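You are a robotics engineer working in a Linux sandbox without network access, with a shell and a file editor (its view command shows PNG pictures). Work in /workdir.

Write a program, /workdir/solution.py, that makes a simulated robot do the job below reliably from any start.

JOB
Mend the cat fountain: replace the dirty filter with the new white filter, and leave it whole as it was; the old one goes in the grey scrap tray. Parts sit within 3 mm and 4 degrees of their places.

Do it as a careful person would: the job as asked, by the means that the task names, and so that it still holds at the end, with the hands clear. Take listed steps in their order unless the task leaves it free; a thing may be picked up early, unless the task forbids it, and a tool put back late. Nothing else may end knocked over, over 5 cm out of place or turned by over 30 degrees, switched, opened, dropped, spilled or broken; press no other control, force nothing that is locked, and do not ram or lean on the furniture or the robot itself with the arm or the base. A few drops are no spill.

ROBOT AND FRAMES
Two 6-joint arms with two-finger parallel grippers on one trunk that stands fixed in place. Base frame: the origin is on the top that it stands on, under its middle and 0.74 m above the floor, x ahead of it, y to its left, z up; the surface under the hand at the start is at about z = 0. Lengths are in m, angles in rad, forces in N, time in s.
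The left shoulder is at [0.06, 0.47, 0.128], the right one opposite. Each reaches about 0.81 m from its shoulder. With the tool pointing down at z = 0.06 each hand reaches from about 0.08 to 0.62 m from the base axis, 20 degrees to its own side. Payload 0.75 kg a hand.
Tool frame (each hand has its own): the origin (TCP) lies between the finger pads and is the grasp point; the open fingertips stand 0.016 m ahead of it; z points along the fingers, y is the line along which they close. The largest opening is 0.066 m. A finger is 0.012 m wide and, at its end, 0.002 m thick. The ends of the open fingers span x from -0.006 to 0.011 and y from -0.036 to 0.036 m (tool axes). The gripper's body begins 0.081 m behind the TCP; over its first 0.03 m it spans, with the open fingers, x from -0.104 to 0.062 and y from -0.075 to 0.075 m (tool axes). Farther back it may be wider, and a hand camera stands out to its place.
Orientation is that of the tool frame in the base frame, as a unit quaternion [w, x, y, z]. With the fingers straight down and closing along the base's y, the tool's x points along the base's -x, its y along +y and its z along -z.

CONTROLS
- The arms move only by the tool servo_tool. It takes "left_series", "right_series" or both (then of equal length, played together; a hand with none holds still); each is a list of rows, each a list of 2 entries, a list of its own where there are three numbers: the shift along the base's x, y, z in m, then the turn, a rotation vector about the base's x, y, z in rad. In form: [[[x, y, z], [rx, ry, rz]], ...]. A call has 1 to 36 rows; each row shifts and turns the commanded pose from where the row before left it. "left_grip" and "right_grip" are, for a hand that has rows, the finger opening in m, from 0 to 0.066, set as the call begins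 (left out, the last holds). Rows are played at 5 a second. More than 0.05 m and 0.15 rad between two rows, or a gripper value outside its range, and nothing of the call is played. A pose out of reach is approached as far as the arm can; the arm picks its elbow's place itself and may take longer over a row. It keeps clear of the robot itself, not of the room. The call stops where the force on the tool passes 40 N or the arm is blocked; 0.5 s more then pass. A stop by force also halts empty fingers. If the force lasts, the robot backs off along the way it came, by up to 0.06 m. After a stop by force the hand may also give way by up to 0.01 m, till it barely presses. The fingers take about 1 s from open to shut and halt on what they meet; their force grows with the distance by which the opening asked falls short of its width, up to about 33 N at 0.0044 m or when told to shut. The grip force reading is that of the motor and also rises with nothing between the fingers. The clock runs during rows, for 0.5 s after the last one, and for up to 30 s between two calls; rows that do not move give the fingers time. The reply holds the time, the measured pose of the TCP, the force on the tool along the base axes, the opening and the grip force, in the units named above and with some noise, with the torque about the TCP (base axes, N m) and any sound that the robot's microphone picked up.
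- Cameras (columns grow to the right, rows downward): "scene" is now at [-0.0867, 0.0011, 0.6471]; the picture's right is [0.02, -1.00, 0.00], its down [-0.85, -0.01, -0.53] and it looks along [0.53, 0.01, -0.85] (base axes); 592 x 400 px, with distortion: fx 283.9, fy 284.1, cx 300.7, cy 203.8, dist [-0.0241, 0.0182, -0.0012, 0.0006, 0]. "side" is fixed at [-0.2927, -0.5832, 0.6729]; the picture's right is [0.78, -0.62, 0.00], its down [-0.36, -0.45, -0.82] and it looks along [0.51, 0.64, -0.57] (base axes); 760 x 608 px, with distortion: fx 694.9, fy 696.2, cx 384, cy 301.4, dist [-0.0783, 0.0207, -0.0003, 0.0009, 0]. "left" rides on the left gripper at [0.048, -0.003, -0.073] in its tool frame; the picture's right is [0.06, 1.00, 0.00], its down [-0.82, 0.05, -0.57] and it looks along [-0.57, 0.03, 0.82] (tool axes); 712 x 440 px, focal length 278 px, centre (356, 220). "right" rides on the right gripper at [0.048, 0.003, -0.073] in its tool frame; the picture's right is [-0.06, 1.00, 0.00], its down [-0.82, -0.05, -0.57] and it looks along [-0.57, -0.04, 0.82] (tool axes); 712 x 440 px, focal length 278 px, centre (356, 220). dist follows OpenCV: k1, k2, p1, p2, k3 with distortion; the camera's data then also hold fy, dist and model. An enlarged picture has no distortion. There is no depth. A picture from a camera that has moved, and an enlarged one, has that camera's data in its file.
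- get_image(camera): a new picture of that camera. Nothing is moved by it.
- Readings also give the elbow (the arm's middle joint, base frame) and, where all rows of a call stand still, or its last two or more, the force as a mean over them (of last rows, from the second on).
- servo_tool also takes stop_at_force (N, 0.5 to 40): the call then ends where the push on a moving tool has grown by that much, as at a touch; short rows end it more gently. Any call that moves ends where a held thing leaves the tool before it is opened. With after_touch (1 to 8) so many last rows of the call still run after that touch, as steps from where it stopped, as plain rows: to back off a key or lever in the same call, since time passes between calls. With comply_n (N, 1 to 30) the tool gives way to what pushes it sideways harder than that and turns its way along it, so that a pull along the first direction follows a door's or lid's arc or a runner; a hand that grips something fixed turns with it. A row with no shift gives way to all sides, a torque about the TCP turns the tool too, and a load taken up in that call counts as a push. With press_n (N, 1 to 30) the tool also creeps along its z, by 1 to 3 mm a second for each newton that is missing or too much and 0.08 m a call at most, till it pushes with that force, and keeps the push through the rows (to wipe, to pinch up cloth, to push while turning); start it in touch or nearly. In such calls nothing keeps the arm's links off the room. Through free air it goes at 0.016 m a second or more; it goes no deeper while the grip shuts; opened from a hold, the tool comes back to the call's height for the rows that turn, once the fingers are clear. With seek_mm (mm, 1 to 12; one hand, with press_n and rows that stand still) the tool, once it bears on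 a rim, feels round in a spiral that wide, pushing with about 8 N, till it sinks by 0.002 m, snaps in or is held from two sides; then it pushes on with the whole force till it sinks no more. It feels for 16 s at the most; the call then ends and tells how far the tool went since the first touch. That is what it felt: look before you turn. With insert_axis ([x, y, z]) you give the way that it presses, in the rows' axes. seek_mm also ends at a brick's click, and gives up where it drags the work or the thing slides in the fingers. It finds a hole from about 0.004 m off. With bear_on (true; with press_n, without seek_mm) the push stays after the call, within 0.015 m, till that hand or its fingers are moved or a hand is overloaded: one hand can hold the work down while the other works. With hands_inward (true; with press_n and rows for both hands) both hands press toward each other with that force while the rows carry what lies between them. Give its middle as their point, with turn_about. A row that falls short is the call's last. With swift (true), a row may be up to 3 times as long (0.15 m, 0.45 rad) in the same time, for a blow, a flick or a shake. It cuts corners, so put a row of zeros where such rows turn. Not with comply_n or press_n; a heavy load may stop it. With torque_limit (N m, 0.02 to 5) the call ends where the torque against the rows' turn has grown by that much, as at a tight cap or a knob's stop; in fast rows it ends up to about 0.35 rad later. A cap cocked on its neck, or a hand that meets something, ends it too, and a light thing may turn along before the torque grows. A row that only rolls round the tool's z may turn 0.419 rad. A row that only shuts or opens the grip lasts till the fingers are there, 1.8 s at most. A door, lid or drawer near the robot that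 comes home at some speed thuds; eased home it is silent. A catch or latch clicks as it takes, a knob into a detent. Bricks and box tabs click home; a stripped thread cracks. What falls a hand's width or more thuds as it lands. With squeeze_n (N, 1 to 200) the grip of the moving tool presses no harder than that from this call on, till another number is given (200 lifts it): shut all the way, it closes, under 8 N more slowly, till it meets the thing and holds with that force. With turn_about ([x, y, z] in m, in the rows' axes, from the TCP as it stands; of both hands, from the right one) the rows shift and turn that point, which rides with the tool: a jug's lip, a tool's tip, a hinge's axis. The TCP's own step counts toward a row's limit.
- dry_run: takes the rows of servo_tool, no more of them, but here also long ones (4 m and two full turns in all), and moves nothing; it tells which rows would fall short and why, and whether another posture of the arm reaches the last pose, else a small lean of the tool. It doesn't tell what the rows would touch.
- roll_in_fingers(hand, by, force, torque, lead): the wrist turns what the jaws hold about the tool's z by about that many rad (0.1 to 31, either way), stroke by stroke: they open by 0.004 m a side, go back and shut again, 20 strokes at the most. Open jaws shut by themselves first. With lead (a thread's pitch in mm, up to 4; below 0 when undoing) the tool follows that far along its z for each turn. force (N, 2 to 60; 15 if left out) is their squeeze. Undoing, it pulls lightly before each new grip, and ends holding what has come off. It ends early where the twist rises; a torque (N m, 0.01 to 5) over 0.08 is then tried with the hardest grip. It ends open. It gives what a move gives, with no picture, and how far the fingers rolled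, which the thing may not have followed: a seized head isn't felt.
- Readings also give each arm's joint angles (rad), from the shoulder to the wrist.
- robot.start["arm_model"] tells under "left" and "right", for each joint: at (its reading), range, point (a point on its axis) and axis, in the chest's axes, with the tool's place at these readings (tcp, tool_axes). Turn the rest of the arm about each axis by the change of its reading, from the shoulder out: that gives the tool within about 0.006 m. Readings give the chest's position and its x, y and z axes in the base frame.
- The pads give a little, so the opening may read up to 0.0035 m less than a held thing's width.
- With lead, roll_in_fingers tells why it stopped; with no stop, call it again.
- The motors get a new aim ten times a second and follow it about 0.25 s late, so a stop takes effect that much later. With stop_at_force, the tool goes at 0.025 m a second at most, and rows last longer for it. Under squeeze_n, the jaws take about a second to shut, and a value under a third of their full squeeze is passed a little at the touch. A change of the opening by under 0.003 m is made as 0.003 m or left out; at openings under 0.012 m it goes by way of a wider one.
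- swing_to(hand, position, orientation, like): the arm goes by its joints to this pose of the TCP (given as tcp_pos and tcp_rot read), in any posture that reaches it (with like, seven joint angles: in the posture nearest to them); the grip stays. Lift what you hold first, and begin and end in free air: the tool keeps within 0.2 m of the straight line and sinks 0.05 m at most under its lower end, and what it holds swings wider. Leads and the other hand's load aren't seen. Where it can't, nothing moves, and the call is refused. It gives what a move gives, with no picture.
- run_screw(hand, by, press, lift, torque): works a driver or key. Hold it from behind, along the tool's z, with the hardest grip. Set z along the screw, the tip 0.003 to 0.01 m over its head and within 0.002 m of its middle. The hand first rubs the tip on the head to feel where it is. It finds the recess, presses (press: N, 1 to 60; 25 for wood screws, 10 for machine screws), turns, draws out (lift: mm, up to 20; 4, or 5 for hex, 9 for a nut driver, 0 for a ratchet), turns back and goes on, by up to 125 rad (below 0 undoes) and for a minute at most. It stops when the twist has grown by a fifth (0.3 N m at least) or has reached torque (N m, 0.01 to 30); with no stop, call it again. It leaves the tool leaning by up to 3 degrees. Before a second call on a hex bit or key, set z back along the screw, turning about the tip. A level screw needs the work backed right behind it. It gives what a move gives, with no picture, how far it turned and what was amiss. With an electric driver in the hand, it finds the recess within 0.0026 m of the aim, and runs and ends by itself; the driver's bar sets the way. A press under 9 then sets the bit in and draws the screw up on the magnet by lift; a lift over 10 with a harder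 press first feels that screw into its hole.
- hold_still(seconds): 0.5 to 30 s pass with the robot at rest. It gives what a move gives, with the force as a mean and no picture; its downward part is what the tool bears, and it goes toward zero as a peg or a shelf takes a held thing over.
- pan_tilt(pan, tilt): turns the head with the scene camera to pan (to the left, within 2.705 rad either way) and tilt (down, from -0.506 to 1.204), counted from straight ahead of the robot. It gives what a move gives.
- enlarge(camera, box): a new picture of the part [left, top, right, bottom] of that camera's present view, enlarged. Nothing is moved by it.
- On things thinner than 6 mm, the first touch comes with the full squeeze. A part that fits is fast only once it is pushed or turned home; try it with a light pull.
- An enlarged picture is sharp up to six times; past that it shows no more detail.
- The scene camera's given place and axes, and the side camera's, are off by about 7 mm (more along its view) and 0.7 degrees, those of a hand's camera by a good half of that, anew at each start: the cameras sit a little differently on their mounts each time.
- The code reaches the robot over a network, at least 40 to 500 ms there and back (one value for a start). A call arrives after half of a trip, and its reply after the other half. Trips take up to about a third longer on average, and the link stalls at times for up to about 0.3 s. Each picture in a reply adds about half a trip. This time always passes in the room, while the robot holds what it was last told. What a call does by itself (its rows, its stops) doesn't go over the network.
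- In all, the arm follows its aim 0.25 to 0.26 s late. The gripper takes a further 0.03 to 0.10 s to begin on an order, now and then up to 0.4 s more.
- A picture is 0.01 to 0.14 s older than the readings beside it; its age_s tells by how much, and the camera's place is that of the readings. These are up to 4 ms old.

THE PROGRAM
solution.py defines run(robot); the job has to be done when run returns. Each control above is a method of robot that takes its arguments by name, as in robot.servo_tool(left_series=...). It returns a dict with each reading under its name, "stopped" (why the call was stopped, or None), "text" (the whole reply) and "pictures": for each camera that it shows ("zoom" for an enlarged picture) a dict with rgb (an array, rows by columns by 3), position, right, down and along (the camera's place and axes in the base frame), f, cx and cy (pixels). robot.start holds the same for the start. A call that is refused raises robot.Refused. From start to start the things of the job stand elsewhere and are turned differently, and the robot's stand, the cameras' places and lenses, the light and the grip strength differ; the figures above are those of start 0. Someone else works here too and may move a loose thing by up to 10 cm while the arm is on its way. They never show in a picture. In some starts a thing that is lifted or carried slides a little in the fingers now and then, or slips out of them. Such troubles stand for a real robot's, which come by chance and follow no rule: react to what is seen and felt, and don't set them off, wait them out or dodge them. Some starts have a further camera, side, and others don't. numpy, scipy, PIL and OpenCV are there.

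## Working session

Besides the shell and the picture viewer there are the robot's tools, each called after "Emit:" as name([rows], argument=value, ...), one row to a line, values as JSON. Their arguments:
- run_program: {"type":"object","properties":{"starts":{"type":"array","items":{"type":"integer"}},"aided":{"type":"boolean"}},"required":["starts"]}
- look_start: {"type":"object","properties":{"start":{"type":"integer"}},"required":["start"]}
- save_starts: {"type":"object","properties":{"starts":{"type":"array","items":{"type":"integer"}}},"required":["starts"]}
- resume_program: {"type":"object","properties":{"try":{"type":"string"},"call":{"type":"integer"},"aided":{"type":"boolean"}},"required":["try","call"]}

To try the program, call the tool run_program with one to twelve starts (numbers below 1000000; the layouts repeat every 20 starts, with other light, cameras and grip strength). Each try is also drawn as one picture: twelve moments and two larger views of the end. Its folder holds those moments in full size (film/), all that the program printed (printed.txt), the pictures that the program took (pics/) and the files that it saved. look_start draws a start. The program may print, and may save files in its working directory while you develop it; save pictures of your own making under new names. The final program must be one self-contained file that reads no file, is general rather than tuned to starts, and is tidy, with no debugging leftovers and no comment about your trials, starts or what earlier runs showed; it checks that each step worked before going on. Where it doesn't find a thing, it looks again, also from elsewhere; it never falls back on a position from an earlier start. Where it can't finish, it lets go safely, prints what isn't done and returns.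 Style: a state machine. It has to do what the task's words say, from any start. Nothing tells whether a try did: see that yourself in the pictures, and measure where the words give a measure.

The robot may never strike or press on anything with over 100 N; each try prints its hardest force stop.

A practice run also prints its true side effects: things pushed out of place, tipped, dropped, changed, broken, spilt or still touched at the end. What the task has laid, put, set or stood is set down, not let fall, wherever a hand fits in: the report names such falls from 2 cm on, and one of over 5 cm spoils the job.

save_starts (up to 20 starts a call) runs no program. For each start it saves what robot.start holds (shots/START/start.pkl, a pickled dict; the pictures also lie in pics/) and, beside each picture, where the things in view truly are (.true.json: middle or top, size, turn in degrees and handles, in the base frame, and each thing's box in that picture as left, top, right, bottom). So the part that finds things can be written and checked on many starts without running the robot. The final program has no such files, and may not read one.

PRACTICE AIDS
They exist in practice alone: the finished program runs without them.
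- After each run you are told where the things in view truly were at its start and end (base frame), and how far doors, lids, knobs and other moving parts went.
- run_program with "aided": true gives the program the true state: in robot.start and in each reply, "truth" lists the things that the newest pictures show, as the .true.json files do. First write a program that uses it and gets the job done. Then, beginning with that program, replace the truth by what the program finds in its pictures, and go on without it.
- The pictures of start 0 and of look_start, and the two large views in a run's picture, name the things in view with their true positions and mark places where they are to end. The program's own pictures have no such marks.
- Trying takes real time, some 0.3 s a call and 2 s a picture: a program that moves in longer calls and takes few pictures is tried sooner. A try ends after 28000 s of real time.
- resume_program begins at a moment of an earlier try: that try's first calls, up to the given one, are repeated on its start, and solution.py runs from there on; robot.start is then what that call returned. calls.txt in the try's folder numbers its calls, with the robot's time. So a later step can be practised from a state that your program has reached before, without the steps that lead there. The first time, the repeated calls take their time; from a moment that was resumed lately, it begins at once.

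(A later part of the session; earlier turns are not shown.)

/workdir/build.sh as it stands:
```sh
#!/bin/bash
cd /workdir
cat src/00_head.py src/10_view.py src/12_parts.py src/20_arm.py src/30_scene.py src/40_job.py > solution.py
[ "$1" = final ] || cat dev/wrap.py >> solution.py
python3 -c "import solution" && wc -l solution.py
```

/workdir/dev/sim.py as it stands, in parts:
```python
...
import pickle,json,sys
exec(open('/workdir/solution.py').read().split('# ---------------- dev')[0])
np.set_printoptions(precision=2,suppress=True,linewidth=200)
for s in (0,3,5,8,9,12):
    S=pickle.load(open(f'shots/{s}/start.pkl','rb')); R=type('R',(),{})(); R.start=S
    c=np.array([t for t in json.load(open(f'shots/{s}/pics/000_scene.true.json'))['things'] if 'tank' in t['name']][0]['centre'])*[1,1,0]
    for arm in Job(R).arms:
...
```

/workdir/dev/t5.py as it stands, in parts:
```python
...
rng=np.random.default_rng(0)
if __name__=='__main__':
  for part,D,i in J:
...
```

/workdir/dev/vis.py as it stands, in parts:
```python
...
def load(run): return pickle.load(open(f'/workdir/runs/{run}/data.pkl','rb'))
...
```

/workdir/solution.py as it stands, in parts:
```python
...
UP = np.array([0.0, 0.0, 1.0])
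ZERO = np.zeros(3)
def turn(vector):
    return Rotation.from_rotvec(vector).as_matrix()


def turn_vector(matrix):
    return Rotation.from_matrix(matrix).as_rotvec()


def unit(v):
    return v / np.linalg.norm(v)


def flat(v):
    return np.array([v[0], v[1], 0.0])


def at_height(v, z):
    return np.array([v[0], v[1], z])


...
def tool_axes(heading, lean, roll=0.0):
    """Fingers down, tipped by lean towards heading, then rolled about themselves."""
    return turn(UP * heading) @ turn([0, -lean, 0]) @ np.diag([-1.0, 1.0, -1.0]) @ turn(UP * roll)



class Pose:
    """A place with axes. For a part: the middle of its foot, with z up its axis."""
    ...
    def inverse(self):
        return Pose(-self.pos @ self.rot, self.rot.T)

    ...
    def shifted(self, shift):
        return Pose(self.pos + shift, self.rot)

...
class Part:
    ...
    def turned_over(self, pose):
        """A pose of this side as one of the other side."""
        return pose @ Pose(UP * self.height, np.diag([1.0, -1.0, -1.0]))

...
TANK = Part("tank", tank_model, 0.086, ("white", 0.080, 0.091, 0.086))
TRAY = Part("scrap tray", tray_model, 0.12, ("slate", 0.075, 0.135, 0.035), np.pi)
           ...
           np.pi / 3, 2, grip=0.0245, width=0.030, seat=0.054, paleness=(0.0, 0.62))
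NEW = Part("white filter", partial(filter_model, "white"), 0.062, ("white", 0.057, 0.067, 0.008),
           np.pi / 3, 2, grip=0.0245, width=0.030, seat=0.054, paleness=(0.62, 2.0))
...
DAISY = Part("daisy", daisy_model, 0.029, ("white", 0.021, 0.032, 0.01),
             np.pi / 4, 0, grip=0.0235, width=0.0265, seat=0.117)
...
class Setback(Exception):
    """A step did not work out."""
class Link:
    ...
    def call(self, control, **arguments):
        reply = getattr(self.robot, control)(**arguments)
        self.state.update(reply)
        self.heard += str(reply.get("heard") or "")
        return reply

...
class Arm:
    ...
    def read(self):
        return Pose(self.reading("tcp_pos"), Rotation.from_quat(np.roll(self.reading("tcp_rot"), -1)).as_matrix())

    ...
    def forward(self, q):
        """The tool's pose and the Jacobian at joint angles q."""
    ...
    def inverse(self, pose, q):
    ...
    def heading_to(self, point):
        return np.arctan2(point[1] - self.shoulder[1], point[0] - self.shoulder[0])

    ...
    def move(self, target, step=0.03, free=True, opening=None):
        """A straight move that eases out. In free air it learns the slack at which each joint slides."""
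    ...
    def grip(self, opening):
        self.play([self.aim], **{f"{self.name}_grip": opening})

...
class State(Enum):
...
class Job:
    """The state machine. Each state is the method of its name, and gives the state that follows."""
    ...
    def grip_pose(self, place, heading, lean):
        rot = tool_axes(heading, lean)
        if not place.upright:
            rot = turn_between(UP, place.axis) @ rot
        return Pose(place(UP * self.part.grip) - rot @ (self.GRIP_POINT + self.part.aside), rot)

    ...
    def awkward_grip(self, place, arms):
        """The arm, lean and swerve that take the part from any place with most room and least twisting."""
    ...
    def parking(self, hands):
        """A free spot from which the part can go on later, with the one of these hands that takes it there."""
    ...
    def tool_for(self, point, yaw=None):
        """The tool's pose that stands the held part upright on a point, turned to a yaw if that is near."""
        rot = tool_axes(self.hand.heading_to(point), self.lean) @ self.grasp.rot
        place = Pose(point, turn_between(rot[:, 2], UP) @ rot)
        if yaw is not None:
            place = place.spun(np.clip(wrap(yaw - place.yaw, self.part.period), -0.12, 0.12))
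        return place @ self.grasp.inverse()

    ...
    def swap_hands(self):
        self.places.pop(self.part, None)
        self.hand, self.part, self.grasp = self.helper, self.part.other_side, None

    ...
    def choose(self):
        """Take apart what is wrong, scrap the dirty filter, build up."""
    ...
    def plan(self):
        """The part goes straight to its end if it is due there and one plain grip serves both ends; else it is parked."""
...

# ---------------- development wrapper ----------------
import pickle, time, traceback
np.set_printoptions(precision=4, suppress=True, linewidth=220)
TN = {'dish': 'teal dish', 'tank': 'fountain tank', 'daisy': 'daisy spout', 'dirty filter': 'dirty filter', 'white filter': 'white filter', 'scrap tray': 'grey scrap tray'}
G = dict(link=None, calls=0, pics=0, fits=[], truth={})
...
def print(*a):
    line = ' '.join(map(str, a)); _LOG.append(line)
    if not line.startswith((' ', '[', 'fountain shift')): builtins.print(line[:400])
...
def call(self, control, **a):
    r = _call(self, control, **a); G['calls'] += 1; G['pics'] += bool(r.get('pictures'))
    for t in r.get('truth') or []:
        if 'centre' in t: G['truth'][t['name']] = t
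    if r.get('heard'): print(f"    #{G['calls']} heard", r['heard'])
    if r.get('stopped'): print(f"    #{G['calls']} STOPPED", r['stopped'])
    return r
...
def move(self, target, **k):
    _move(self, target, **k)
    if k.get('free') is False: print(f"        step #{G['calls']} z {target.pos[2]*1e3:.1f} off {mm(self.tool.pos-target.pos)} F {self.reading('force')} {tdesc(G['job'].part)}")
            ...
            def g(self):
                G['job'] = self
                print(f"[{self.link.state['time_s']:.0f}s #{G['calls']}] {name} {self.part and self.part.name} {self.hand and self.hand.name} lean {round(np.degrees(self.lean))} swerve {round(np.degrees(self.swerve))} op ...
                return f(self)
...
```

```bash
cd /workdir; cat > dev/plan_test.py <<'EOF'
import pickle,json,sys,time
exec(open('/workdir/solution.py').read().split('# ---------------- dev')[0])
np.set_printoptions(precision=2,suppress=True,linewidth=200)
def setup(s):
    S=pickle.load(open(f'shots/{s}/start.pkl','rb')); R=type('R',(),{})(); R.start=S
    T={t['name']:t for t in json.load(open(f'shots/{s}/pics/000_scene.true.json'))['things'] if 'centre' in t}
    j=Job(R)
    for p,n in ((TANK,'fountain tank'),(NEW,'white filter'),(TRAY,'grey scrap tray')): j.places[p]=Pose(flat(np.array(T[n]['centre'])))
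    j.scene.view.sample=lambda ch,px,f=j.scene.view.sample: f(ch,px)
    return j
if __name__=='__main__' and sys.argv[1]=='plan':
  for s in range(20):
    j=setup(s); out=[]
    try:
        for k in range(9):
            if j.choose() is State.END: break
            st=j.plan(); out.append(f"{j.part.name[:5]}>{j.errand.name[0]} {j.hand.name[0]}{np.degrees(j.lean):.0f}"+(f" sw{np.degrees(j.swerve):.0f}" if j.swerve else '')+(f" {j.goal.pos[:2]}" if j.errand is State.PARK else ''))
            if j.part in j.stack: j.stack.remove(j.part)
            j.places.pop(j.part,None)
            if j.errand is State.PARK: j.places[j.part]=j.goal
            elif j.errand is State.SCRAP: j.places[j.part]=j.places[TRAY]
            else: j.stack.append(j.part); j.clicked=j.part is DAISY
    except Setback as e: out.append(str(e))
    print(s,j.places[TANK].pos[:2],' | '.join(out))
if __name__=='__main__' and sys.argv[1]=='offer':
  j=setup(5)
  def path(arm,P):
    q=arm.inverse(P[0],arm.joints); Q=[]; err=0
    for a,b in zip(P,P[1:]):
        for t in np.linspace(0,1,25):
            p=Pose(a.pos+t*(b.pos-a.pos),turn(t*turn_vector(b.rot@a.rot.T))@a.rot); q=arm.inverse(p,q); Q.append(q); err=max(err,np.linalg.norm(arm.forward(q)[0].pos-p.pos))
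    Q=np.array(Q); print('  ',arm.name,'min',Q.min(0),'max',Q.max(0),'end',Q[-1],'maxstep',np.abs(np.diff(Q,axis=0)).max(0),'err',round(err,4))
  rest=lambda arm:Pose(at_height(arm.shoulder+[0.25,0,0],0.25),tool_axes(0,0.26))
  for arm in j.arms:
    for part in (DAISY,NEW):
      for lean in np.radians([0,14,-7]):
        j.part,j.hand,j.lean=part.other_side,arm,lean
        grasp=j.grip_pose(Pose(ZERO),0,lean).inverse()
        heading, back = -arm.side * np.pi / 2, np.array([0.0, 0.07 * arm.side, 0.0])
        down = Pose(j.MEETING + back, tool_axes(heading, j.LEANS[0])); level = Pose(j.MEETING, tool_axes(heading, np.pi / 2 + lean))
        place=j.part.turned_over(level@grasp); j.swap_hands(); _,l,sw=j.awkward_grip(place,[j.hand]); g=j.parking([(j.hand,l)])[0]
        print(arm.name,part.name,round(np.degrees(lean)),'axis',place.axis,place.pos,'B lean',np.degrees(l).round(),'sw',np.degrees(sw).round(),'park',g.pos)
        path(arm,[rest(arm),down,level]); t=j.grip_pose(place,j.hand.heading_to(place.pos)+sw,l)
        path(j.hand,[rest(j.hand),t.shifted(0.11*place.axis+0.045*UP),t,j.grip_pose(Pose(at_height(g.pos,0.158)),j.hand.heading_to(g.pos),l)])
EOF
python3 dev/plan_test.py plan | grep -v whole; python3 dev/plan_test.py offer; python3 -c "
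import pickle; print(pickle.load(open('/workdir/shots/5/start.pkl','rb'))['arm_model']['left']['range'])"
```

```text
0 [0.24 0.07] daisy>P r15 [ 0.15 -0.1 ] | dish>P l15 [0.06 0.18] | dirty>S r15 | white>F l15 | dish>F l15 | daisy>F r15
1 [0.26 0.02] daisy>P r15 [ 0.14 -0.14] | dish>P l15 [0.1  0.16] | dirty>S r15 | white>F l15 | dish>F l15 | daisy>F r15
2 [0.29 0.01] daisy>P r15 [ 0.15 -0.14] | dish>P l15 [0.12 0.15] | dirty>S r15 | white>F l15 | dish>F l15 | daisy>F r15
3 [0.19 0.11] daisy>P l15 [ 0.31 -0.03] | dish>P l15 [0.42 0.48] | dirty>S r22 | white>F l15 | dish>F l15 | daisy>F l15
4 [ 0.23 -0.  ] daisy>P r15 [ 0.09 -0.16] | dish>P l15 [0.11 0.17] | dirty>S r15 | white>F l15 | dish>F l15 | daisy>F r15
5 [ 0.31 -0.  ] daisy>P l15 [0.16 0.13] | dish>P r15 [ 0.14 -0.13] | dirty>S r15 | white>F l15 | dish>F r15 | daisy>F l15
6 [0.26 0.09] daisy>P r22 [ 0.17 -0.08] | dish>P l15 [0.07 0.19] | dirty>S r22 | white>F l15 | dish>F l15 | daisy>F r22
7 [0.22 0.06] daisy>P l15 [0.3  0.26] | dish>P l15 [0.06 0.16] | dirty>S r15 | white>F l6 | dish>F l15 | daisy>F l15
8 [ 0.22 -0.11] daisy>P r22 [0.3  0.07] | dish>P r15 [ 0.06 -0.22] | dirty>S r15 | white>F l22 | dish>F r15 | daisy>F r22
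9 [0.23 0.18] daisy>P l6 [0.19 0.  ] | dish>P l15 [0.35 0.5 ] | dirty>P l15 [0.31 0.02] | dirty>S r15 | white>F l15 | dish>F l15 | daisy>F l6
10 [ 0.24 -0.02] daisy>P l15 [0.13 0.15] | dish>P r15 [ 0.09 -0.17] | dirty>S r15 | white>F l15 | dish>F r15 | daisy>F l15
11 [ 0.23 -0.06] daisy>P l15 [0.15 0.12] | dish>P r15 [ 0.06 -0.19] | dirty>S r15 | white>F l15 | dish>F r15 | daisy>F l15
12 [0.22 0.15] daisy>P l15 [0.06 0.23] | dish>P l15 [0.35 0.44] | dirty>P l22 [ 0.09 -0.14] | dirty>S r15 | white>F l6 | dish>F l15 | daisy>F l15
13 [0.21 0.09] daisy>P r15 [ 0.17 -0.11] | dish>P l15 [0.06 0.22] | dirty>S r15 | white>F l15 | dish>F l15 | daisy>F r15
14 [0.26 0.06] daisy>P r15 [ 0.16 -0.1 ] | dish>P l15 [0.08 0.15] | dirty>S r15 | white>F l15 | dish>F l15 | daisy>F r15
15 [0.26 0.05] daisy>P r15 [ 0.16 -0.13] | dish>P l15 [0.08 0.17] | dirty>S r15 | white>F l15 | dish>F l15 | daisy>F r15
16 [0.19 0.07] daisy>P r15 [ 0.15 -0.11] | dish>P l15 [0.06 0.22] | dirty>S r15 | white>F l15 | dish>F l15 | daisy>F r15
17 [0.26 0.02] daisy>P r15 [ 0.14 -0.14] | dish>P l15 [0.09 0.17] | dirty>S r15 | white>F l15 | dish>F l15 | daisy>F r15
18 [ 0.28 -0.  ] daisy>P r15 [ 0.14 -0.14] | dish>P l15 [0.13 0.14] | dirty>S r15 | white>F l15 | dish>F l15 | daisy>F r15
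19 [ 0.25 -0.08] daisy>P l15 [0.31 0.11] | dish>P r15 [ 0.06 -0.18] | dirty>S r15 | white>F l15 | dish>F r15 | daisy>F l15
left daisy 0 axis [ 0. -1. -0.] [ 0.24 -0.01  0.33] B lean -14.0 sw 15.0 park [ 0.3 -0.5  0. ]
   left min [-0.   -0.54  1.01 -0.    0.59 -2.14] max [1.09 0.18 2.01 2.04 1.72 0.02] end [ 0.98 -0.06  1.97  2.04  0.67 -2.14] maxstep [0.07 0.06 0.1  0.15 0.07 0.15] err 0.0
   right min [-0.13 -0.7   1.93 -0.    0.68 -1.45] max [ 0.9  -0.18  2.1   1.41  1.64 -0.  ] end [-0.13 -0.2   1.94  0.    1.64 -0.  ] maxstep [0.05 0.05 0.04 0.1  0.07 0.14] err 0.0
left daisy 14 axis [ 0. -1. -0.] [ 0.24 -0.01  0.33] B lean -14.0 sw 15.0 park [ 0.3 -0.5  0. ]
   left min [-0.   -0.54  1.01 -0.    0.6  -2.5 ] max [1.09 0.18 2.05 2.42 1.72 0.02] end [ 0.99  0.02  2.05  2.42  0.93 -2.5 ] maxstep [0.07 0.06 0.1  0.17 0.09 0.17] err 0.0
   right min [-0.13 -0.7   1.93 -0.    0.68 -1.43] max [ 0.9  -0.18  2.1   1.4   1.64 -0.  ] end [-0.13 -0.2   1.94  0.    1.64 -0.  ] maxstep [0.05 0.05 0.04 0.1  0.07 0.14] err 0.0
left daisy -7 axis [ 0. -1. -0.] [ 0.24 -0.01  0.33] B lean -14.0 sw 15.0 park [ 0.3 -0.5  0. ]
   left min [-0.   -0.54  1.01 -0.    0.58 -1.86] max [1.09 0.18 2.01 1.74 1.72 0.02] end [ 0.99 -0.08  1.91  1.74  0.59 -1.86] maxstep [0.07 0.06 0.1  0.14 0.06 0.13] err 0.0
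   right min [-0.13 -0.7   1.94 -0.    0.68 -1.45] max [ 0.9  -0.18  2.1   1.41  1.64 -0.  ] end [-0.13 -0.2   1.94  0.    1.64 -0.  ] maxstep [0.05 0.05 0.04 0.1  0.07 0.14] err 0.0
left white filter 0 axis [ 0. -1. -0.] [ 0.27 -0.01  0.33] B lean -14.0 sw 15.0 park [ 0.12 -0.15  0.  ]
   left min [-0.   -0.54  1.01 -0.    0.59 -2.14] max [1.09 0.18 2.01 2.04 1.72 0.02] end [ 0.98 -0.06  1.97  2.04  0.67 -2.14] maxstep [0.07 0.06 0.1  0.15 0.07 0.15] err 0.0
   right min [ 0.   -0.64  1.63 -0.    0.78 -1.42] max [ 1.39  0.07  2.05  1.41  1.68 -0.  ] end [ 1.39  0.07  1.63 -0.    1.68 -0.  ] maxstep [0.03 0.04 0.03 0.11 0.05 0.1 ] err 0.0
left white filter 14 axis [ 0. -1. -0.] [ 0.27 -0.01  0.33] B lean -14.0 sw 15.0 park [ 0.12 -0.15  0.  ]
   left min [-0.   -0.54  1.01 -0.    0.6  -2.5 ] max [1.09 0.18 2.05 2.42 1.72 0.02] end [ 0.99  0.02  2.05  2.42  0.93 -2.5 ] maxstep [0.07 0.06 0.1  0.17 0.09 0.17] err 0.0
   right min [ 0.   -0.64  1.63 -0.    0.78 -1.41] max [ 1.39  0.07  2.05  1.41  1.68 -0.  ] end [ 1.39  0.07  1.63 -0.    1.68 -0.  ] maxstep [0.03 0.04 0.03 0.11 0.05 0.1 ] err 0.0
left white filter -7 axis [ 0. -1. -0.] [ 0.27 -0.01  0.32] B lean -14.0 sw 15.0 park [ 0.12 -0.15  0.  ]
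   left min [-0.   -0.54  1.01 -0.    0.58 -1.86] max [1.09 0.18 2.01 1.74 1.72 0.02] end [ 0.99 -0.08  1.91  1.74  0.59 -1.86] maxstep [0.07 0.06 0.1  0.14 0.06 0.13] err 0.0
   right min [ 0.   -0.64  1.63 -0.    0.78 -1.42] max [ 1.39  0.07  2.05  1.42  1.68 -0.  ] end [ 1.39  0.07  1.63 -0.    1.68 -0.  ] maxstep [0.03 0.04 0.03 0.11 0.05 0.1 ] err 0.0
right daisy 0 axis [ 0.  1. -0.] [0.24 0.01 0.33] B lean -14.0 sw -15.0 park [0.4  0.18 0.  ]
   right min [ 0.   -0.54  1.01 -0.    0.59 -2.14] max [1.09 0.18 2.01 2.04 1.71 0.02] end [ 0.98 -0.06  1.97  2.04  0.67 -2.14] maxstep [0.07 0.06 0.1  0.15 0.07 0.15] err 0.0
   left min [-0.   -0.7   0.98 -0.    0.68 -1.44] max [ 0.9   0.52  2.1   1.41  1.89 -0.  ] end [ 0.71  0.52  0.98 -0.    1.89 -0.  ] maxstep [0.03 0.06 0.06 0.12 0.07 0.13] err 0.0
right daisy 14 axis [ 0.  1. -0.] [0.24 0.01 0.33] B lean -14.0 sw -15.0 park [0.4  0.18 0.  ]
   right min [ 0.   -0.54  1.01 -0.    0.6  -2.5 ] max [1.09 0.18 2.05 2.42 1.71 0.02] end [ 0.99  0.02  2.05  2.42  0.93 -2.5 ] maxstep [0.07 0.06 0.1  0.17 0.09 0.17] err 0.0
   left min [-0.   -0.7   0.98 -0.    0.68 -1.43] max [ 0.9   0.52  2.09  1.4   1.89 -0.  ] end [ 0.71  0.52  0.98 -0.    1.89 -0.  ] maxstep [0.03 0.06 0.06 0.12 0.07 0.13] err 0.0
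right daisy -7 axis [ 0.  1. -0.] [0.24 0.01 0.33] B lean -14.0 sw -15.0 park [0.4  0.18 0.  ]
   right min [ 0.   -0.54  1.01 -0.    0.58 -1.86] max [1.09 0.18 2.01 1.74 1.71 0.02] end [ 0.99 -0.08  1.91  1.74  0.59 -1.86] maxstep [0.07 0.06 0.1  0.14 0.06 0.13] err 0.0
   left min [-0.   -0.7   0.98 -0.    0.68 -1.45] max [ 0.9   0.52  2.1   1.41  1.89 -0.  ] end [ 0.71  0.52  0.98 -0.    1.89 -0.  ] maxstep [0.03 0.06 0.06 0.12 0.07 0.13] err 0.0
right white filter 0 axis [ 0.  1. -0.] [0.21 0.01 0.33] B lean -14.0 sw 0.0 park [0.12 0.15 0.  ]
   right min [ 0.   -0.54  1.01 -0.    0.59 -2.14] max [1.09 0.18 2.01 2.04 1.71 0.02] end [ 0.98 -0.06  1.97  2.04  0.67 -2.14] maxstep [0.07 0.06 0.1  0.15 0.07 0.15] err 0.0
   left min [-0.   -0.72  1.63 -0.    0.66 -1.28] max [ 1.39  0.07  2.12  1.44  1.68 -0.  ] end [ 1.39  0.07  1.63 -0.    1.68 -0.  ] maxstep [0.04 0.04 0.02 0.14 0.05 0.12] err 0.0
right white filter 14 axis [ 0.  1. -0.] [0.21 0.01 0.33] B lean -14.0 sw 0.0 park [0.12 0.15 0.  ]
   right min [ 0.   -0.54  1.01 -0.    0.6  -2.5 ] max [1.09 0.18 2.05 2.42 1.71 0.02] end [ 0.99  0.02  2.05  2.42  0.93 -2.5 ] maxstep [0.07 0.06 0.1  0.17 0.09 0.17] err 0.0
   left min [-0.   -0.72  1.63 -0.    0.66 -1.26] max [ 1.39  0.07  2.11  1.43  1.68 -0.  ] end [ 1.39  0.07  1.63 -0.    1.68 -0.  ] maxstep [0.04 0.04 0.02 0.13 0.05 0.12] err 0.0
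right white filter -7 axis [ 0.  1. -0.] [0.21 0.01 0.32] B lean -14.0 sw 0.0 park [0.12 0.15 0.  ]
   right min [ 0.   -0.54  1.01 -0.    0.58 -1.86] max [1.09 0.18 2.01 1.74 1.71 0.02] end [ 0.99 -0.08  1.91  1.74  0.59 -1.86] maxstep [0.07 0.06 0.1  0.14 0.06 0.13] err 0.0
   left min [-0.   -0.72  1.63 -0.    0.66 -1.28] max [ 1.39  0.07  2.12  1.44  1.68 -0.  ] end [ 1.39  0.07  1.63 -0.    1.68 -0.  ] maxstep [0.04 0.04 0.02 0.14 0.05 0.12] err 0.0
[[-3.05433, 3.05433], [-1.81514, 1.22173], [0.0, 0.0], [0.03491, 3.10669], [-3.05433, 3.05433], [-1.8326, 2.19911], [-3.05433, 3.05433]]
```

```bash
cd /workdir; cat > dev/inject2.py <<'EOF'
_inj = dict(rng=None, done=set())
Job.MOST_SETBACKS = MOST
_carry = Job.carry_to_goal
def carry(self):
    if _inj['rng'] is None: _inj['rng'] = np.random.default_rng(int(abs(self.link.robot.start['left_tcp_pos'][0]) * 1e6) + SEED)
    if self.part.name in RANGES and self.part.name not in _inj['done']:
        _inj['done'].add(self.part.name)
        tank = self.places[TANK].pos; here = (self.hand.tool @ self.grasp).pos
        other = here if np.linalg.norm(flat(here - tank)) > 0.05 else self.goal.pos
        d = _inj['rng'].uniform(*RANGES[self.part.name])
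        self.hand.move(self.tool_for(at_height(tank + d * unit(flat(other - tank)), self.CARRY_HEIGHT)), step=0.02)
        self.hand.grip(0.066); self.link.call('hold_still', seconds=1.5)
        print('INJECT', self.part.name, f'd {d:.3f}')
        raise Setback('injected drop')
    return _carry(self)
Job.carry_to_goal = carry
_choose = Job.choose
def choose(self):
    if STOP in _inj['done']: print('stop'); return State.END
    return _choose(self)
Job.choose = choose
EOF
./build.sh; (echo "SEED=1; MOST=3; STOP='daisy'; RANGES={'daisy':(0.103,0.118)}"; cat dev/inject2.py) >> solution.py; python3 -c "import solution"
```

```text
1453 solution.py
```

Emit:
run_program(starts=[14,16,18,5], aided=true)

```text
start 14: the program ran to its end; ended at 194 s after 113 calls; force stops 0; side effects: none; picture: runs/024_start14/film.png
truly, at the start (base frame, m): fountain tank middle [0.26, 0.063, 0.064], turned -92.0 degrees; white filter middle [0.19, 0.283, 0.016], turned -76.0 degrees; teal dish middle [0.26, 0.063, 0.098], turned -92.0 degrees; daisy spout middle [0.26, 0.063, 0.131], turned -92.0 degrees; scrap top [0.321, -0.215, 0.004], turned -90.0 degrees; grey scrap tray middle [0.321, -0.215, 0.018], turned -90.0 degrees; leaflet middle [0.554, 0.05, 0.133], turned -92.0 degrees
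truly, at the end (base frame, m): fountain tank middle [0.26, 0.063, 0.064], turned -92.0 degrees; white filter middle [0.19, 0.283, 0.016], turned -76.0 degrees; teal dish middle [0.26, 0.063, 0.098], turned -92.0 degrees; daisy spout middle [0.301, -0.424, 0.014], turned -164.0 degrees; scrap top [0.321, -0.215, 0.004], turned -90.0 degrees; grey scrap tray middle [0.321, -0.215, 0.018], turned -90.0 degrees
INJECT daisy d 0.117
PARK: injected drop
stop

start 16: the program ran to its end; ended at 181 s after 114 calls; force stops 0; side effects: none; picture: runs/024_start16/film.png
truly, at the start (base frame, m): fountain tank middle [0.189, 0.073, 0.064], turned -104.0 degrees; white filter middle [0.272, 0.237, 0.016], turned -75.0 degrees; teal dish middle [0.189, 0.073, 0.098], turned -104.0 degrees; daisy spout middle [0.189, 0.073, 0.131], turned -104.0 degrees; scrap top [0.25, -0.286, 0.004], turned -90.0 degrees; leaflet middle [0.474, 0.004, 0.133], turned -104.0 degrees; grey scrap tray middle [0.25, -0.286, 0.018], turned -90.0 degrees
truly, at the end (base frame, m): fountain tank middle [0.189, 0.073, 0.064], turned -104.0 degrees; white filter middle [0.272, 0.237, 0.016], turned -75.0 degrees; teal dish middle [0.189, 0.073, 0.098], turned -104.0 degrees; daisy spout middle [0.155, -0.104, 0.014], turned -98.0 degrees; scrap top [0.25, -0.286, 0.004], turned -90.0 degrees; grey scrap tray middle [0.25, -0.286, 0.018], turned -90.0 degrees
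INJECT daisy d 0.116
PARK: injected drop
stop

start 18: the program ran to its end; ended at 251 s after 144 calls; force stops 0; side effects: none; picture: runs/024_start18/film.png
truly, at the start (base frame, m): fountain tank middle [0.284, -0.003, 0.064], turned -92.0 degrees; white filter middle [0.281, 0.258, 0.016], turned -57.0 degrees; teal dish middle [0.284, -0.003, 0.098], turned -92.0 degrees; daisy spout middle [0.284, -0.003, 0.131], turned -92.0 degrees; scrap top [0.321, -0.286, 0.004], turned -90.0 degrees; grey scrap tray middle [0.321, -0.286, 0.018], turned -90.0 degrees; leaflet middle [0.577, -0.013, 0.133], turned -92.0 degrees
truly, at the end (base frame, m): fountain tank middle [0.284, -0.002, 0.064], turned -92.0 degrees; white filter middle [0.281, 0.258, 0.016], turned -57.0 degrees; teal dish middle [0.284, -0.002, 0.098], turned -92.0 degrees; daisy spout middle [0.298, -0.496, 0.014], turned -130.0 degrees; scrap top [0.321, -0.286, 0.004], turned -90.0 degrees; grey scrap tray middle [0.321, -0.286, 0.018], turned -90.0 degrees
INJECT daisy d 0.115
PARK: injected drop
stop

start 5: the program ran to its end; ended at 313 s after 190 calls; force stops 0; side effects: none; picture: runs/024_start5/film.png
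truly, at the start (base frame, m): fountain tank middle [0.312, -0.001, 0.064], turned -92.0 degrees; white filter middle [0.283, 0.241, 0.016], turned -94.0 degrees; teal dish middle [0.312, -0.001, 0.098], turned -92.0 degrees; daisy spout middle [0.312, -0.001, 0.131], turned -92.0 degrees; scrap top [0.321, -0.286, 0.004], turned -90.0 degrees; grey scrap tray middle [0.321, -0.286, 0.018], turned -90.0 degrees; leaflet middle [0.605, -0.014, 0.133], turned -92.0 degrees
truly, at the end (base frame, m): fountain tank middle [0.312, -0.001, 0.064], turned -92.0 degrees; white filter middle [0.283, 0.241, 0.016], turned -94.0 degrees; teal dish middle [0.312, -0.001, 0.098], turned -93.0 degrees; daisy spout middle [0.151, -0.135, 0.014], turned -107.0 degrees; scrap top [0.321, -0.286, 0.004], turned -90.0 degrees; grey scrap tray middle [0.321, -0.286, 0.018], turned -90.0 degrees
INJECT daisy d 0.109
PARK: injected drop
LIFT: the daisy does not show in the fingers
PARK: the left arm stopped in row 4 (left hand): the held thing left the tool; the commanded pose is now the measured one
stop
```

```bash
cd /workdir; for s in 14 16 18 5; do echo "== $s"; sed -n '/INJECT/,$p' runs/024_start$s/log.txt | grep -vE "step #|sunk|scene" | cut -c1-215 | head -44; done
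```

```text
== 14
INJECT daisy d 0.117
PARK: injected drop
[102s #60] RECOVER daisy right lean 15 swerve 0 open 0.0655 daisy (183.0 -27.0 0.0) y-103 t0
[108s #64] SURVEY daisy right lean 15 swerve 0 open 0.0655 daisy (183.0 -27.0 0.0) y-103 t0
[114s #66] TRACE daisy right lean 15 swerve 0 open 0.0655 daisy (183.0 -27.0 0.0) y-103 t0
    #67 fit10 ASLANT daisy mid (190.2 -35.8 10.0) sh 1.00 n 84 at (163.0 -27.4 16.2) axis [ 0.0072 -0.0051  1.    ] tilt 0.5 daisy (183.0 -27.0 0.0) y-103 t0 0.8s
    #67 fit11 ASLANT daisy mid (190.2 -35.8 10.0) sh 0.64 n 56 at (162.9 -27.3 6.6) axis [ 0.0082 -0.0054  1.    ] tilt 0.6 daisy (183.0 -27.0 0.0) y-103 t0 0.8s
[114s #67] PLAN daisy right lean 15 swerve 0 open 0.0655 daisy (183.0 -27.0 0.0) y-103 t0
[114s #67] TAKE daisy right lean 15 swerve 0 open 0.0655 daisy (183.0 -27.0 0.0) y-103 t0
    #70 fit12 hand daisy d0.07 sh 0.94 n 79 at (188.1 -33.4 -1.3) yaw -10 tilt 0.9 vsguess (20.3 -5.4 -1.3) err (5.1 -6.4 -1.3) 0.1s
    #74 fit13 hand daisy d0.015 sh 0.99 n 83 at (190.0 -35.1 -1.5) yaw -10 tilt 0.2 vsguess (1.8 -1.7 -0.3) err (7.0 -8.1 -1.5) 0.0s
    #80 feel right reached None off (-0.7 1.0 -0.0) F [-1.7, -1.6, 2.4] daisy (183.0 -27.0 0.0) y-103 t0 | tank (260.0 63.0 0.5) y-92 t0
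    #82 fit14 hand daisy d0.012 sh 0.64 n 53 at (189.4 -34.8 -1.8) yaw -10 tilt 0.9 vsguess (0.5 -2.3 -0.7) err (7.4 -7.8 -1.8) 0.3s
[141s #82] LIFT daisy right lean 15 swerve 0 open 0.0254 daisy (182.0 -27.0 0.0) y-103 t0
    #84 fit15 hand daisy d0.012 sh 0.62 n 43 at (192.5 -33.1 161.5) yaw -11 tilt 1.0 vsguess (0.2 -0.1 0.2) err (7.5 -9.1 -1.5) 0.3s
[147s #84] PARK daisy right lean 15 swerve 0 open 0.0254 daisy (185.0 -24.0 163.0) y-104 t1
    #87 fit16 hand daisy d0.012 sh 0.70 n 56 at (298.4 -430.9 63.0) yaw -74 tilt 0.4 vsguess (0.6 1.0 -0.3) err (0.4 -0.9 -2.0) 0.4s
    #102 feel right reached -2.5 off (2.1 2.6 -2.5) F [-4.7, -1.6, 28.2] daisy (302.0 -426.0 0.0) y-165 t0 | tank (260.0 63.0 0.5) y-92 t0
[187s #106] SURVEY daisy right lean 15 swerve 0 open 0.066 daisy (301.0 -424.0 0.0) y-164 t0
stop
 calls 113 pics 25 cpu 7.493735307
  tank (260.0 63.0 0.5) y-92 t0 | white (190.0 283.0 0.5) y-76 t0 | dish (260.0 63.0 81.0) y-92 t0 | daisy (301.0 -424.0 0.0) y-164 t0 | scrap (321.0 -215.0 0.5) y-90 t0
== 16
INJECT daisy d 0.116
PARK: injected drop
[94s #61] RECOVER daisy right lean 15 swerve 0 open 0.0655 daisy (328.0 -44.0 0.0) y-118 t0
[99s #65] SURVEY daisy right lean 15 swerve 0 open 0.0655 daisy (328.0 -44.0 0.0) y-118 t0
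[105s #67] TRACE daisy right lean 15 swerve 0 open 0.0655 daisy (328.0 -44.0 0.0) y-118 t0
    #68 fit10 ASLANT daisy mid (160.7 -35.7 10.0) sh 0.12 n 10 at (154.9 -11.7 5.5) axis [-0.2853  0.4033  0.8694] tilt 29.6 daisy (328.0 -44.0 0.0) y-118 t0 0.8s
    #68 fit11 ASLANT daisy mid (160.7 -35.7 10.0) sh 0.10 n 9 at (150.2 -16.6 10.9) axis [0.3751 0.2041 0.9042] tilt 25.3 daisy (328.0 -44.0 0.0) y-118 t0 0.8s
    #69 fit12 ASLANT daisy mid (312.7 -39.7 15.0) sh 1.00 n 84 at (316.7 -40.9 3.5) axis [ 0.0019 -0.0066  1.    ] tilt 0.4 daisy (328.0 -44.0 0.0) y-118 t0 0.8s
    #69 fit13 ASLANT daisy mid (312.7 -39.7 15.0) sh 0.64 n 56 at (316.5 -40.8 -5.9) axis [ 0.0029 -0.0074  1.    ] tilt 0.5 daisy (328.0 -44.0 0.0) y-118 t0 0.8s
[105s #69] PLAN daisy right lean 15 swerve 0 open 0.0655 daisy (328.0 -44.0 0.0) y-118 t0
[105s #69] TAKE daisy right lean 15 swerve 0 open 0.0655 daisy (328.0 -44.0 0.0) y-118 t0
    #72 fit14 hand daisy d0.07 sh 0.88 n 74 at (323.6 -38.1 0.7) yaw 18 tilt 0.6 vsguess (5.5 2.9 0.7) err (-4.4 5.9 0.7) 0.1s
    #76 fit15 hand daisy d0.015 sh 1.00 n 84 at (324.6 -39.0 0.1) yaw 18 tilt 0.5 vsguess (1.0 -0.9 -0.6) err (-3.4 5.0 0.1) 0.0s
    #82 feel right reached None off (-0.8 -0.8 -1.1) F [0.7, 0.6, 2.9] daisy (328.0 -44.0 0.0) y-118 t0 | tank (189.0 73.0 0.5) y-104 t0
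    #84 fit16 hand daisy d0.012 sh 0.59 n 46 at (323.5 -38.8 -0.1) yaw 19 tilt 0.3 vsguess (0.4 1.2 2.3) err (-2.5 4.2 -0.1) 0.3s
[136s #84] LIFT daisy right lean 15 swerve 0 open 0.0255 daisy (326.0 -43.0 0.0) y-117 t0
    #86 fit17 hand daisy d0.012 sh 0.57 n 39 at (322.9 -37.9 159.5) yaw 18 tilt 1.1 vsguess (0.2 -0.1 0.3) err (-3.1 6.1 -0.5) 0.3s
[141s #86] PARK daisy right lean 15 swerve 0 open 0.0255 daisy (326.0 -44.0 160.0) y-117 t0
    #89 fit18 hand daisy d0.012 sh 0.57 n 41 at (149.3 -102.7 54.1) yaw 37 tilt 1.6 vsguess (-0.3 0.4 -0.8) err (-3.7 4.3 -1.9) 0.3s
    #103 feel right reached -0.9 off (-0.2 1.0 -0.9) F [0.7, -3.4, 16.4] daisy (154.0 -103.0 0.0) y-99 t0 | tank (189.0 73.0 0.5) y-104 t0
[172s #107] SURVEY daisy right lean 15 swerve 0 open 0.066 daisy (155.0 -104.0 0.0) y-98 t0
stop
 calls 114 pics 26 cpu 13.89851017
  tank (189.0 73.0 0.5) y-104 t0 | white (272.0 237.0 0.5) y-75 t0 | dish (189.0 73.0 81.0) y-104 t0 | daisy (155.0 -104.0 0.0) y-98 t0 | scrap (250.0 -286.0 0.5) y-90 t0
== 18
INJECT daisy d 0.115
PARK: injected drop
[106s #67] RECOVER daisy left lean 15 swerve 0 open 0.0653 daisy (150.0 114.0 0.0) y48 t180
[112s #71] SURVEY daisy left lean 15 swerve 0 open 0.0659 daisy (150.0 114.0 0.0) y48 t180
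[118s #73] TRACE daisy left lean 15 swerve 0 open 0.0659 daisy (150.0 114.0 0.0) y48 t180
    #74 fit11 ASLANT daisy mid (208.9 75.1 10.0) sh 0.19 n 16 at (198.3 100.5 -29.1) axis [-0.2885 -0.2752  0.9171] tilt 23.5 daisy (150.0 114.0 0.0) y48 t180 0.8s
    #74 fit12 ASLANT daisy mid (208.9 75.1 10.0) sh 0.15 n 13 at (192.8 94.0 -19.9) axis [-0.2443  0.0489  0.9685] tilt 14.4 daisy (150.0 114.0 0.0) y48 t180 0.8s
    #75 fit13 ASLANT daisy mid (156.9 113.1 15.0) sh 0.68 n 57 at (158.4 110.9 7.2) axis [-0.0057 -0.0055  1.    ] tilt 0.5 daisy (150.0 114.0 0.0) y48 t180 0.9s
    #75 fit14 ASLANT daisy mid (156.9 113.1 15.0) sh 0.99 n 87 at (157.5 110.5 -0.6) axis [0.0094 0.002  1.    ] tilt 0.6 daisy (150.0 114.0 0.0) y48 t180 0.9s
[118s #75] PLAN daisy left lean 15 swerve 0 open 0.0659 daisy (150.0 114.0 0.0) y48 t180
[118s #75] TAKE daisy left lean 0 swerve 0 open 0.0659 daisy (150.0 114.0 0.0) y48 t180
    #78 fit15 hand daisy d0.07 sh 0.98 n 86 at (148.8 117.0 3.4) yaw 5 tilt 0.4 vsguess (-7.4 7.0 3.4) err (-1.2 3.0 3.4) 0.0s
    #82 fit16 hand daisy d0.015 sh 0.98 n 86 at (148.2 116.0 3.2) yaw 5 tilt 0.8 vsguess (-0.6 -1.0 -0.2) err (-1.8 2.0 3.2) 0.0s
    #88 feel left reached None off (-0.0 0.2 -0.3) F [1.1, -0.9, 2.9] daisy (150.0 114.0 0.0) y48 t180 | tank (284.0 -2.0 0.5) y-92 t0
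    #90 fit17 hand daisy d0.012 sh 0.70 n 51 at (147.9 115.6 2.7) yaw 5 tilt 0.4 vsguess (-0.4 -0.5 0.6) err (-2.1 1.6 2.7) 0.4s
[150s #90] LIFT daisy left lean 0 swerve 0 open 0.0176 daisy (150.0 114.0 0.0) y48 t180
    #92 fit18 hand daisy d0.012 sh 0.75 n 49 at (148.1 113.3 156.8) yaw 5 tilt 1.1 vsguess (0.6 -0.0 0.1) err (-1.9 3.3 3.8) 0.4s
[156s #92] OFFER daisy left lean 0 swerve 0 open 0.0176 daisy (150.0 110.0 153.0) y49 t180
[166s #95] TAKE daisy right lean -14 swerve 15 open 0.0659 daisy (230.0 -25.0 305.0) y-1 t93
    #97 fit19 hand daisy d0.07 sh 0.93 n 78 at (227.2 -11.7 313.1) yaw 6 tilt 92.5 vsguess (-8.2 -3.4 -15.4) err (-1.8 13.3 11.1) 0.0s
    #101 fit20 hand daisy d0.015 sh 0.89 n 75 at (224.7 -10.1 312.7) yaw 6 tilt 93.0 vsguess (-2.5 1.6 -0.4) err (-4.3 15.9 11.7) 0.0s
    #107 feel right reached None off (-0.9 0.8 -2.2) F [-1.8, -4.5, -1.8] daisy (229.0 -26.0 300.0) y-1 t94 | tank (284.0 -2.0 0.5) y-92 t0
[188s #108] ACCEPT daisy right lean -14 swerve 15 open 0.0253 daisy (229.0 -26.0 300.0) y-1 t94
[204s #113] LIFT daisy right lean -14 swerve 15 open 0.0253 daisy (229.0 -25.0 301.0) y0 t94
    #115 fit21 hand daisy d0.012 sh 0.51 n 42 at (223.4 -9.5 321.1) yaw 6 tilt 93.4 vsguess (-0.6 -1.8 1.9) err (-5.6 15.5 12.1) 0.2s
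[205s #115] PARK daisy right lean -14 swerve 15 open 0.0253 daisy (229.0 -25.0 309.0) y0 t94
    #119 fit22 hand daisy d0.012 sh 0.74 n 60 at (298.6 -496.9 58.8) yaw -85 tilt 1.6 vsguess (-0.5 -0.5 -1.0) err (-0.4 -2.9 -1.2) 0.2s
    #133 feel right reached -1.7 off (-1.3 0.6 -1.7) F [0.5, 0.2, 21.8] daisy (298.0 -497.0 0.0) y-129 t2 | tank (284.0 -2.0 0.5) y-92 t0
[243s #137] SURVEY daisy right lean -14 swerve 15 open 0.0659 daisy (298.0 -496.0 0.0) y-130 t0
stop
 calls 144 pics 30 cpu 15.204142595
  tank (284.0 -2.0 0.5) y-92 t0 | white (281.0 258.0 0.5) y-57 t0 | dish (284.0 -2.0 81.0) y-92 t0 | daisy (298.0 -496.0 0.0) y-130 t0 | scrap (321.0 -286.0 0.5) y-90 t0
== 5
INJECT daisy d 0.109
PARK: injected drop
[99s #66] RECOVER daisy right lean 15 swerve 0 open 0.0654 daisy (200.0 -14.0 0.0) y107 t180
[104s #70] SURVEY daisy right lean 15 swerve 0 open 0.066 daisy (200.0 -14.0 0.0) y107 t180
[109s #72] TRACE daisy right lean 15 swerve 0 open 0.066 daisy (200.0 -14.0 0.0) y107 t180
    #73 fit11 ASLANT daisy mid (236.8 -61.4 10.0) sh 0.19 n 16 at (239.4 -48.6 32.2) axis [0.5785 0.6009 0.5517] tilt 56.5 daisy (200.0 -14.0 0.0) y107 t180 0.8s
    #73 fit12 ASLANT daisy mid (236.8 -61.4 10.0) sh 0.18 n 16 at (262.9 -72.4 -9.8) axis [0.5602 0.7384 0.3755] tilt 67.9 daisy (200.0 -14.0 0.0) y107 t180 0.8s
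    #74 fit13 ASLANT daisy mid (184.8 -11.4 60.0) sh 0.67 n 56 at (199.5 -9.0 24.2) axis [-0.0089 -0.0024  1.    ] tilt 0.5 daisy (200.0 -14.0 0.0) y107 t180 0.8s
    #74 fit14 ASLANT daisy mid (184.8 -11.4 60.0) sh 0.97 n 85 at (199.5 -8.9 14.7) axis [-0.0062 -0.0009  1.    ] tilt 0.4 daisy (200.0 -14.0 0.0) y107 t180 0.8s
[109s #74] PLAN daisy right lean 15 swerve 0 open 0.066 daisy (200.0 -14.0 0.0) y107 t180
[109s #74] TAKE daisy right lean 14 swerve -45 open 0.066 daisy (200.0 -14.0 0.0) y107 t180
    #77 fit15 hand daisy d0.07 sh 0.95 n 84 at (203.9 -18.3 3.3) yaw -28 tilt 0.5 vsguess (-1.2 -9.2 3.3) err (3.9 -4.3 3.3) 0.0s
    #81 fit16 hand daisy d0.015 sh 0.89 n 78 at (203.2 -17.6 2.4) yaw -28 tilt 0.9 vsguess (-0.7 0.7 -0.9) err (3.2 -3.6 2.4) 0.0s
    #87 feel right reached None off (-0.1 0.4 0.1) F [0.4, 1.0, 3.1] daisy (200.0 -14.0 0.0) y107 t180 | tank (312.0 -1.0 0.5) y-92 t0
    #89 fit17 hand daisy d0.012 sh 0.81 n 57 at (202.8 -17.2 2.4) yaw -28 tilt 0.8 vsguess (-0.2 0.2 0.2) err (2.8 -2.2 2.4) 0.0s
[141s #89] LIFT daisy right lean 14 swerve -45 open 0.0175 daisy (200.0 -15.0 0.0) y107 t180
    #91 fit18 hand daisy d0.012 sh 0.89 n 58 at (201.6 -16.4 155.6) yaw -30 tilt 6.3 vsguess (-2.3 -0.6 -0.1) err (1.6 -4.4 2.6) 0.0s
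[146s #91] OFFER daisy right lean 14 swerve -45 open 0.0174 daisy (200.0 -12.0 153.0) y105 t173
[156s #94] TAKE daisy left lean -25 swerve -15 open 0.066 daisy (235.0 25.0 316.0) y180 t98
    #96 fit19 hand daisy d0.07 sh 0.89 n 75 at (221.7 14.0 335.9) yaw -32 tilt 99.0 vsguess (-14.5 4.5 -1.3) err (-12.3 -11.0 21.9) 0.2s
    #100 fit20 hand daisy d0.015 sh 0.85 n 71 at (231.2 13.4 335.2) yaw -32 tilt 99.8 vsguess (9.5 -0.6 -0.8) err (-2.8 -11.6 22.2) 0.1s
    #104 fit21 hand daisy d0.015 sh 0.71 n 60 at (231.8 14.2 336.1) yaw -33 tilt 100.3 vsguess (0.6 0.8 1.0) err (-2.2 -10.8 23.1) 0.2s
    #110 feel left reached None off (-0.1 -0.5 0.5) F [-3.4, 3.9, -1.5] daisy (234.0 25.0 312.0) y180 t98 | tank (312.0 -1.0 0.5) y-92 t0
[182s #111] ACCEPT daisy left lean -25 swerve -15 open 0.0254 daisy (232.0 26.0 312.0) y-180 t98
[198s #116] LIFT daisy left lean -25 swerve -15 open 0.0254 daisy (230.0 24.0 313.0) y180 t98
    #118 fit22 hand daisy d0.012 sh 0.38 n 24 at (231.7 13.5 343.7) yaw -34 tilt 100.1 vsguess (-1.0 1.2 -2.7) err (0.7 -10.5 21.7) 0.2s
LIFT: the daisy does not show in the fingers
[199s #118] RECOVER daisy left lean -25 swerve -15 open 0.0254 daisy (231.0 24.0 322.0) y180 t98
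[200s #119] LIFT daisy left lean -25 swerve -15 open 0.0254 daisy (231.0 24.0 324.0) y180 t98
    #121 fit23 hand daisy d0.012 sh 0.40 n 26 at (232.1 13.5 349.4) yaw -35 tilt 100.3 vsguess (-1.3 1.2 -3.0) err (0.1 -10.5 20.4) 0.2s
[202s #121] PARK daisy left lean -25 swerve -15 open 0.0254 daisy (232.0 24.0 329.0) y180 t98
    #124 fit24 hand daisy d0.012 sh 0.77 n 50 at (431.6 319.6 59.9) yaw 29 tilt 1.2 vsguess (-0.0 0.9 -0.5) err (-1.4 0.6 3.9) 0.2s
    #129 STOPPED stopped in row 4 (left hand): the held thing left the tool; the commanded pose is now the measured one
PARK: the left arm stopped in row 4 (left hand): the held thing left the tool; the commanded pose is now the measured one
[218s #129] RECOVER daisy left lean -25 swerve -15 open 0.0 daisy (447.0 333.0 0.0) y-48 t0
[224s #133] SURVEY daisy left lean -25 swerve -15 open 0.066 daisy (447.0 333.0 0.0) y-48 t0
[230s #136] TRACE daisy left lean -25 swerve -15 open 0.066 daisy (447.0 333.0 0.0) y-48 t0
    #137 fit25 ASLANT daisy mid (431.7 318.9 10.0) sh 0.90 n 76 at (444.3 339.2 17.2) axis [-0.0053 -0.0043  1.    ] tilt 0.4 daisy (447.0 333.0 0.0) y-48 t0 0.6s
    #137 fit26 ASLANT daisy mid (431.7 318.9 10.0) sh 0.53 n 47 at (443.9 339.0 8.0) axis [-0.0033 -0.0043  1.    ] tilt 0.3 daisy (447.0 333.0 0.0) y-48 t0 0.6s
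[230s #137] PLAN daisy left lean -25 swerve -15 open 0.066 daisy (447.0 333.0 0.0) y-48 t0
[230s #137] TAKE daisy left lean 22 swerve 0 open 0.066 daisy (447.0 333.0 0.0) y-48 t0
    #140 fit27 hand daisy d0.07 sh 0.89 n 75 at (439.2 330.2 -5.0) yaw -4 tilt 5.1 vsguess (-15.4 -15.6 -5.0) err (-7.8 -2.8 -5.0) 0.0s
    #144 fit28 hand daisy d0.015 sh 0.90 n 76 at (444.1 336.4 -4.1) yaw -3 tilt 5.2 vsguess (4.9 6.2 0.9) err (-2.9 3.4 -4.1) 0.0s
    #148 fit29 hand daisy d0.015 sh 0.89 n 75 at (443.8 336.1 -3.3) yaw -3 tilt 5.3 vsguess (-0.2 -0.3 0.7) err (-3.2 3.1 -3.3) 0.0s
```

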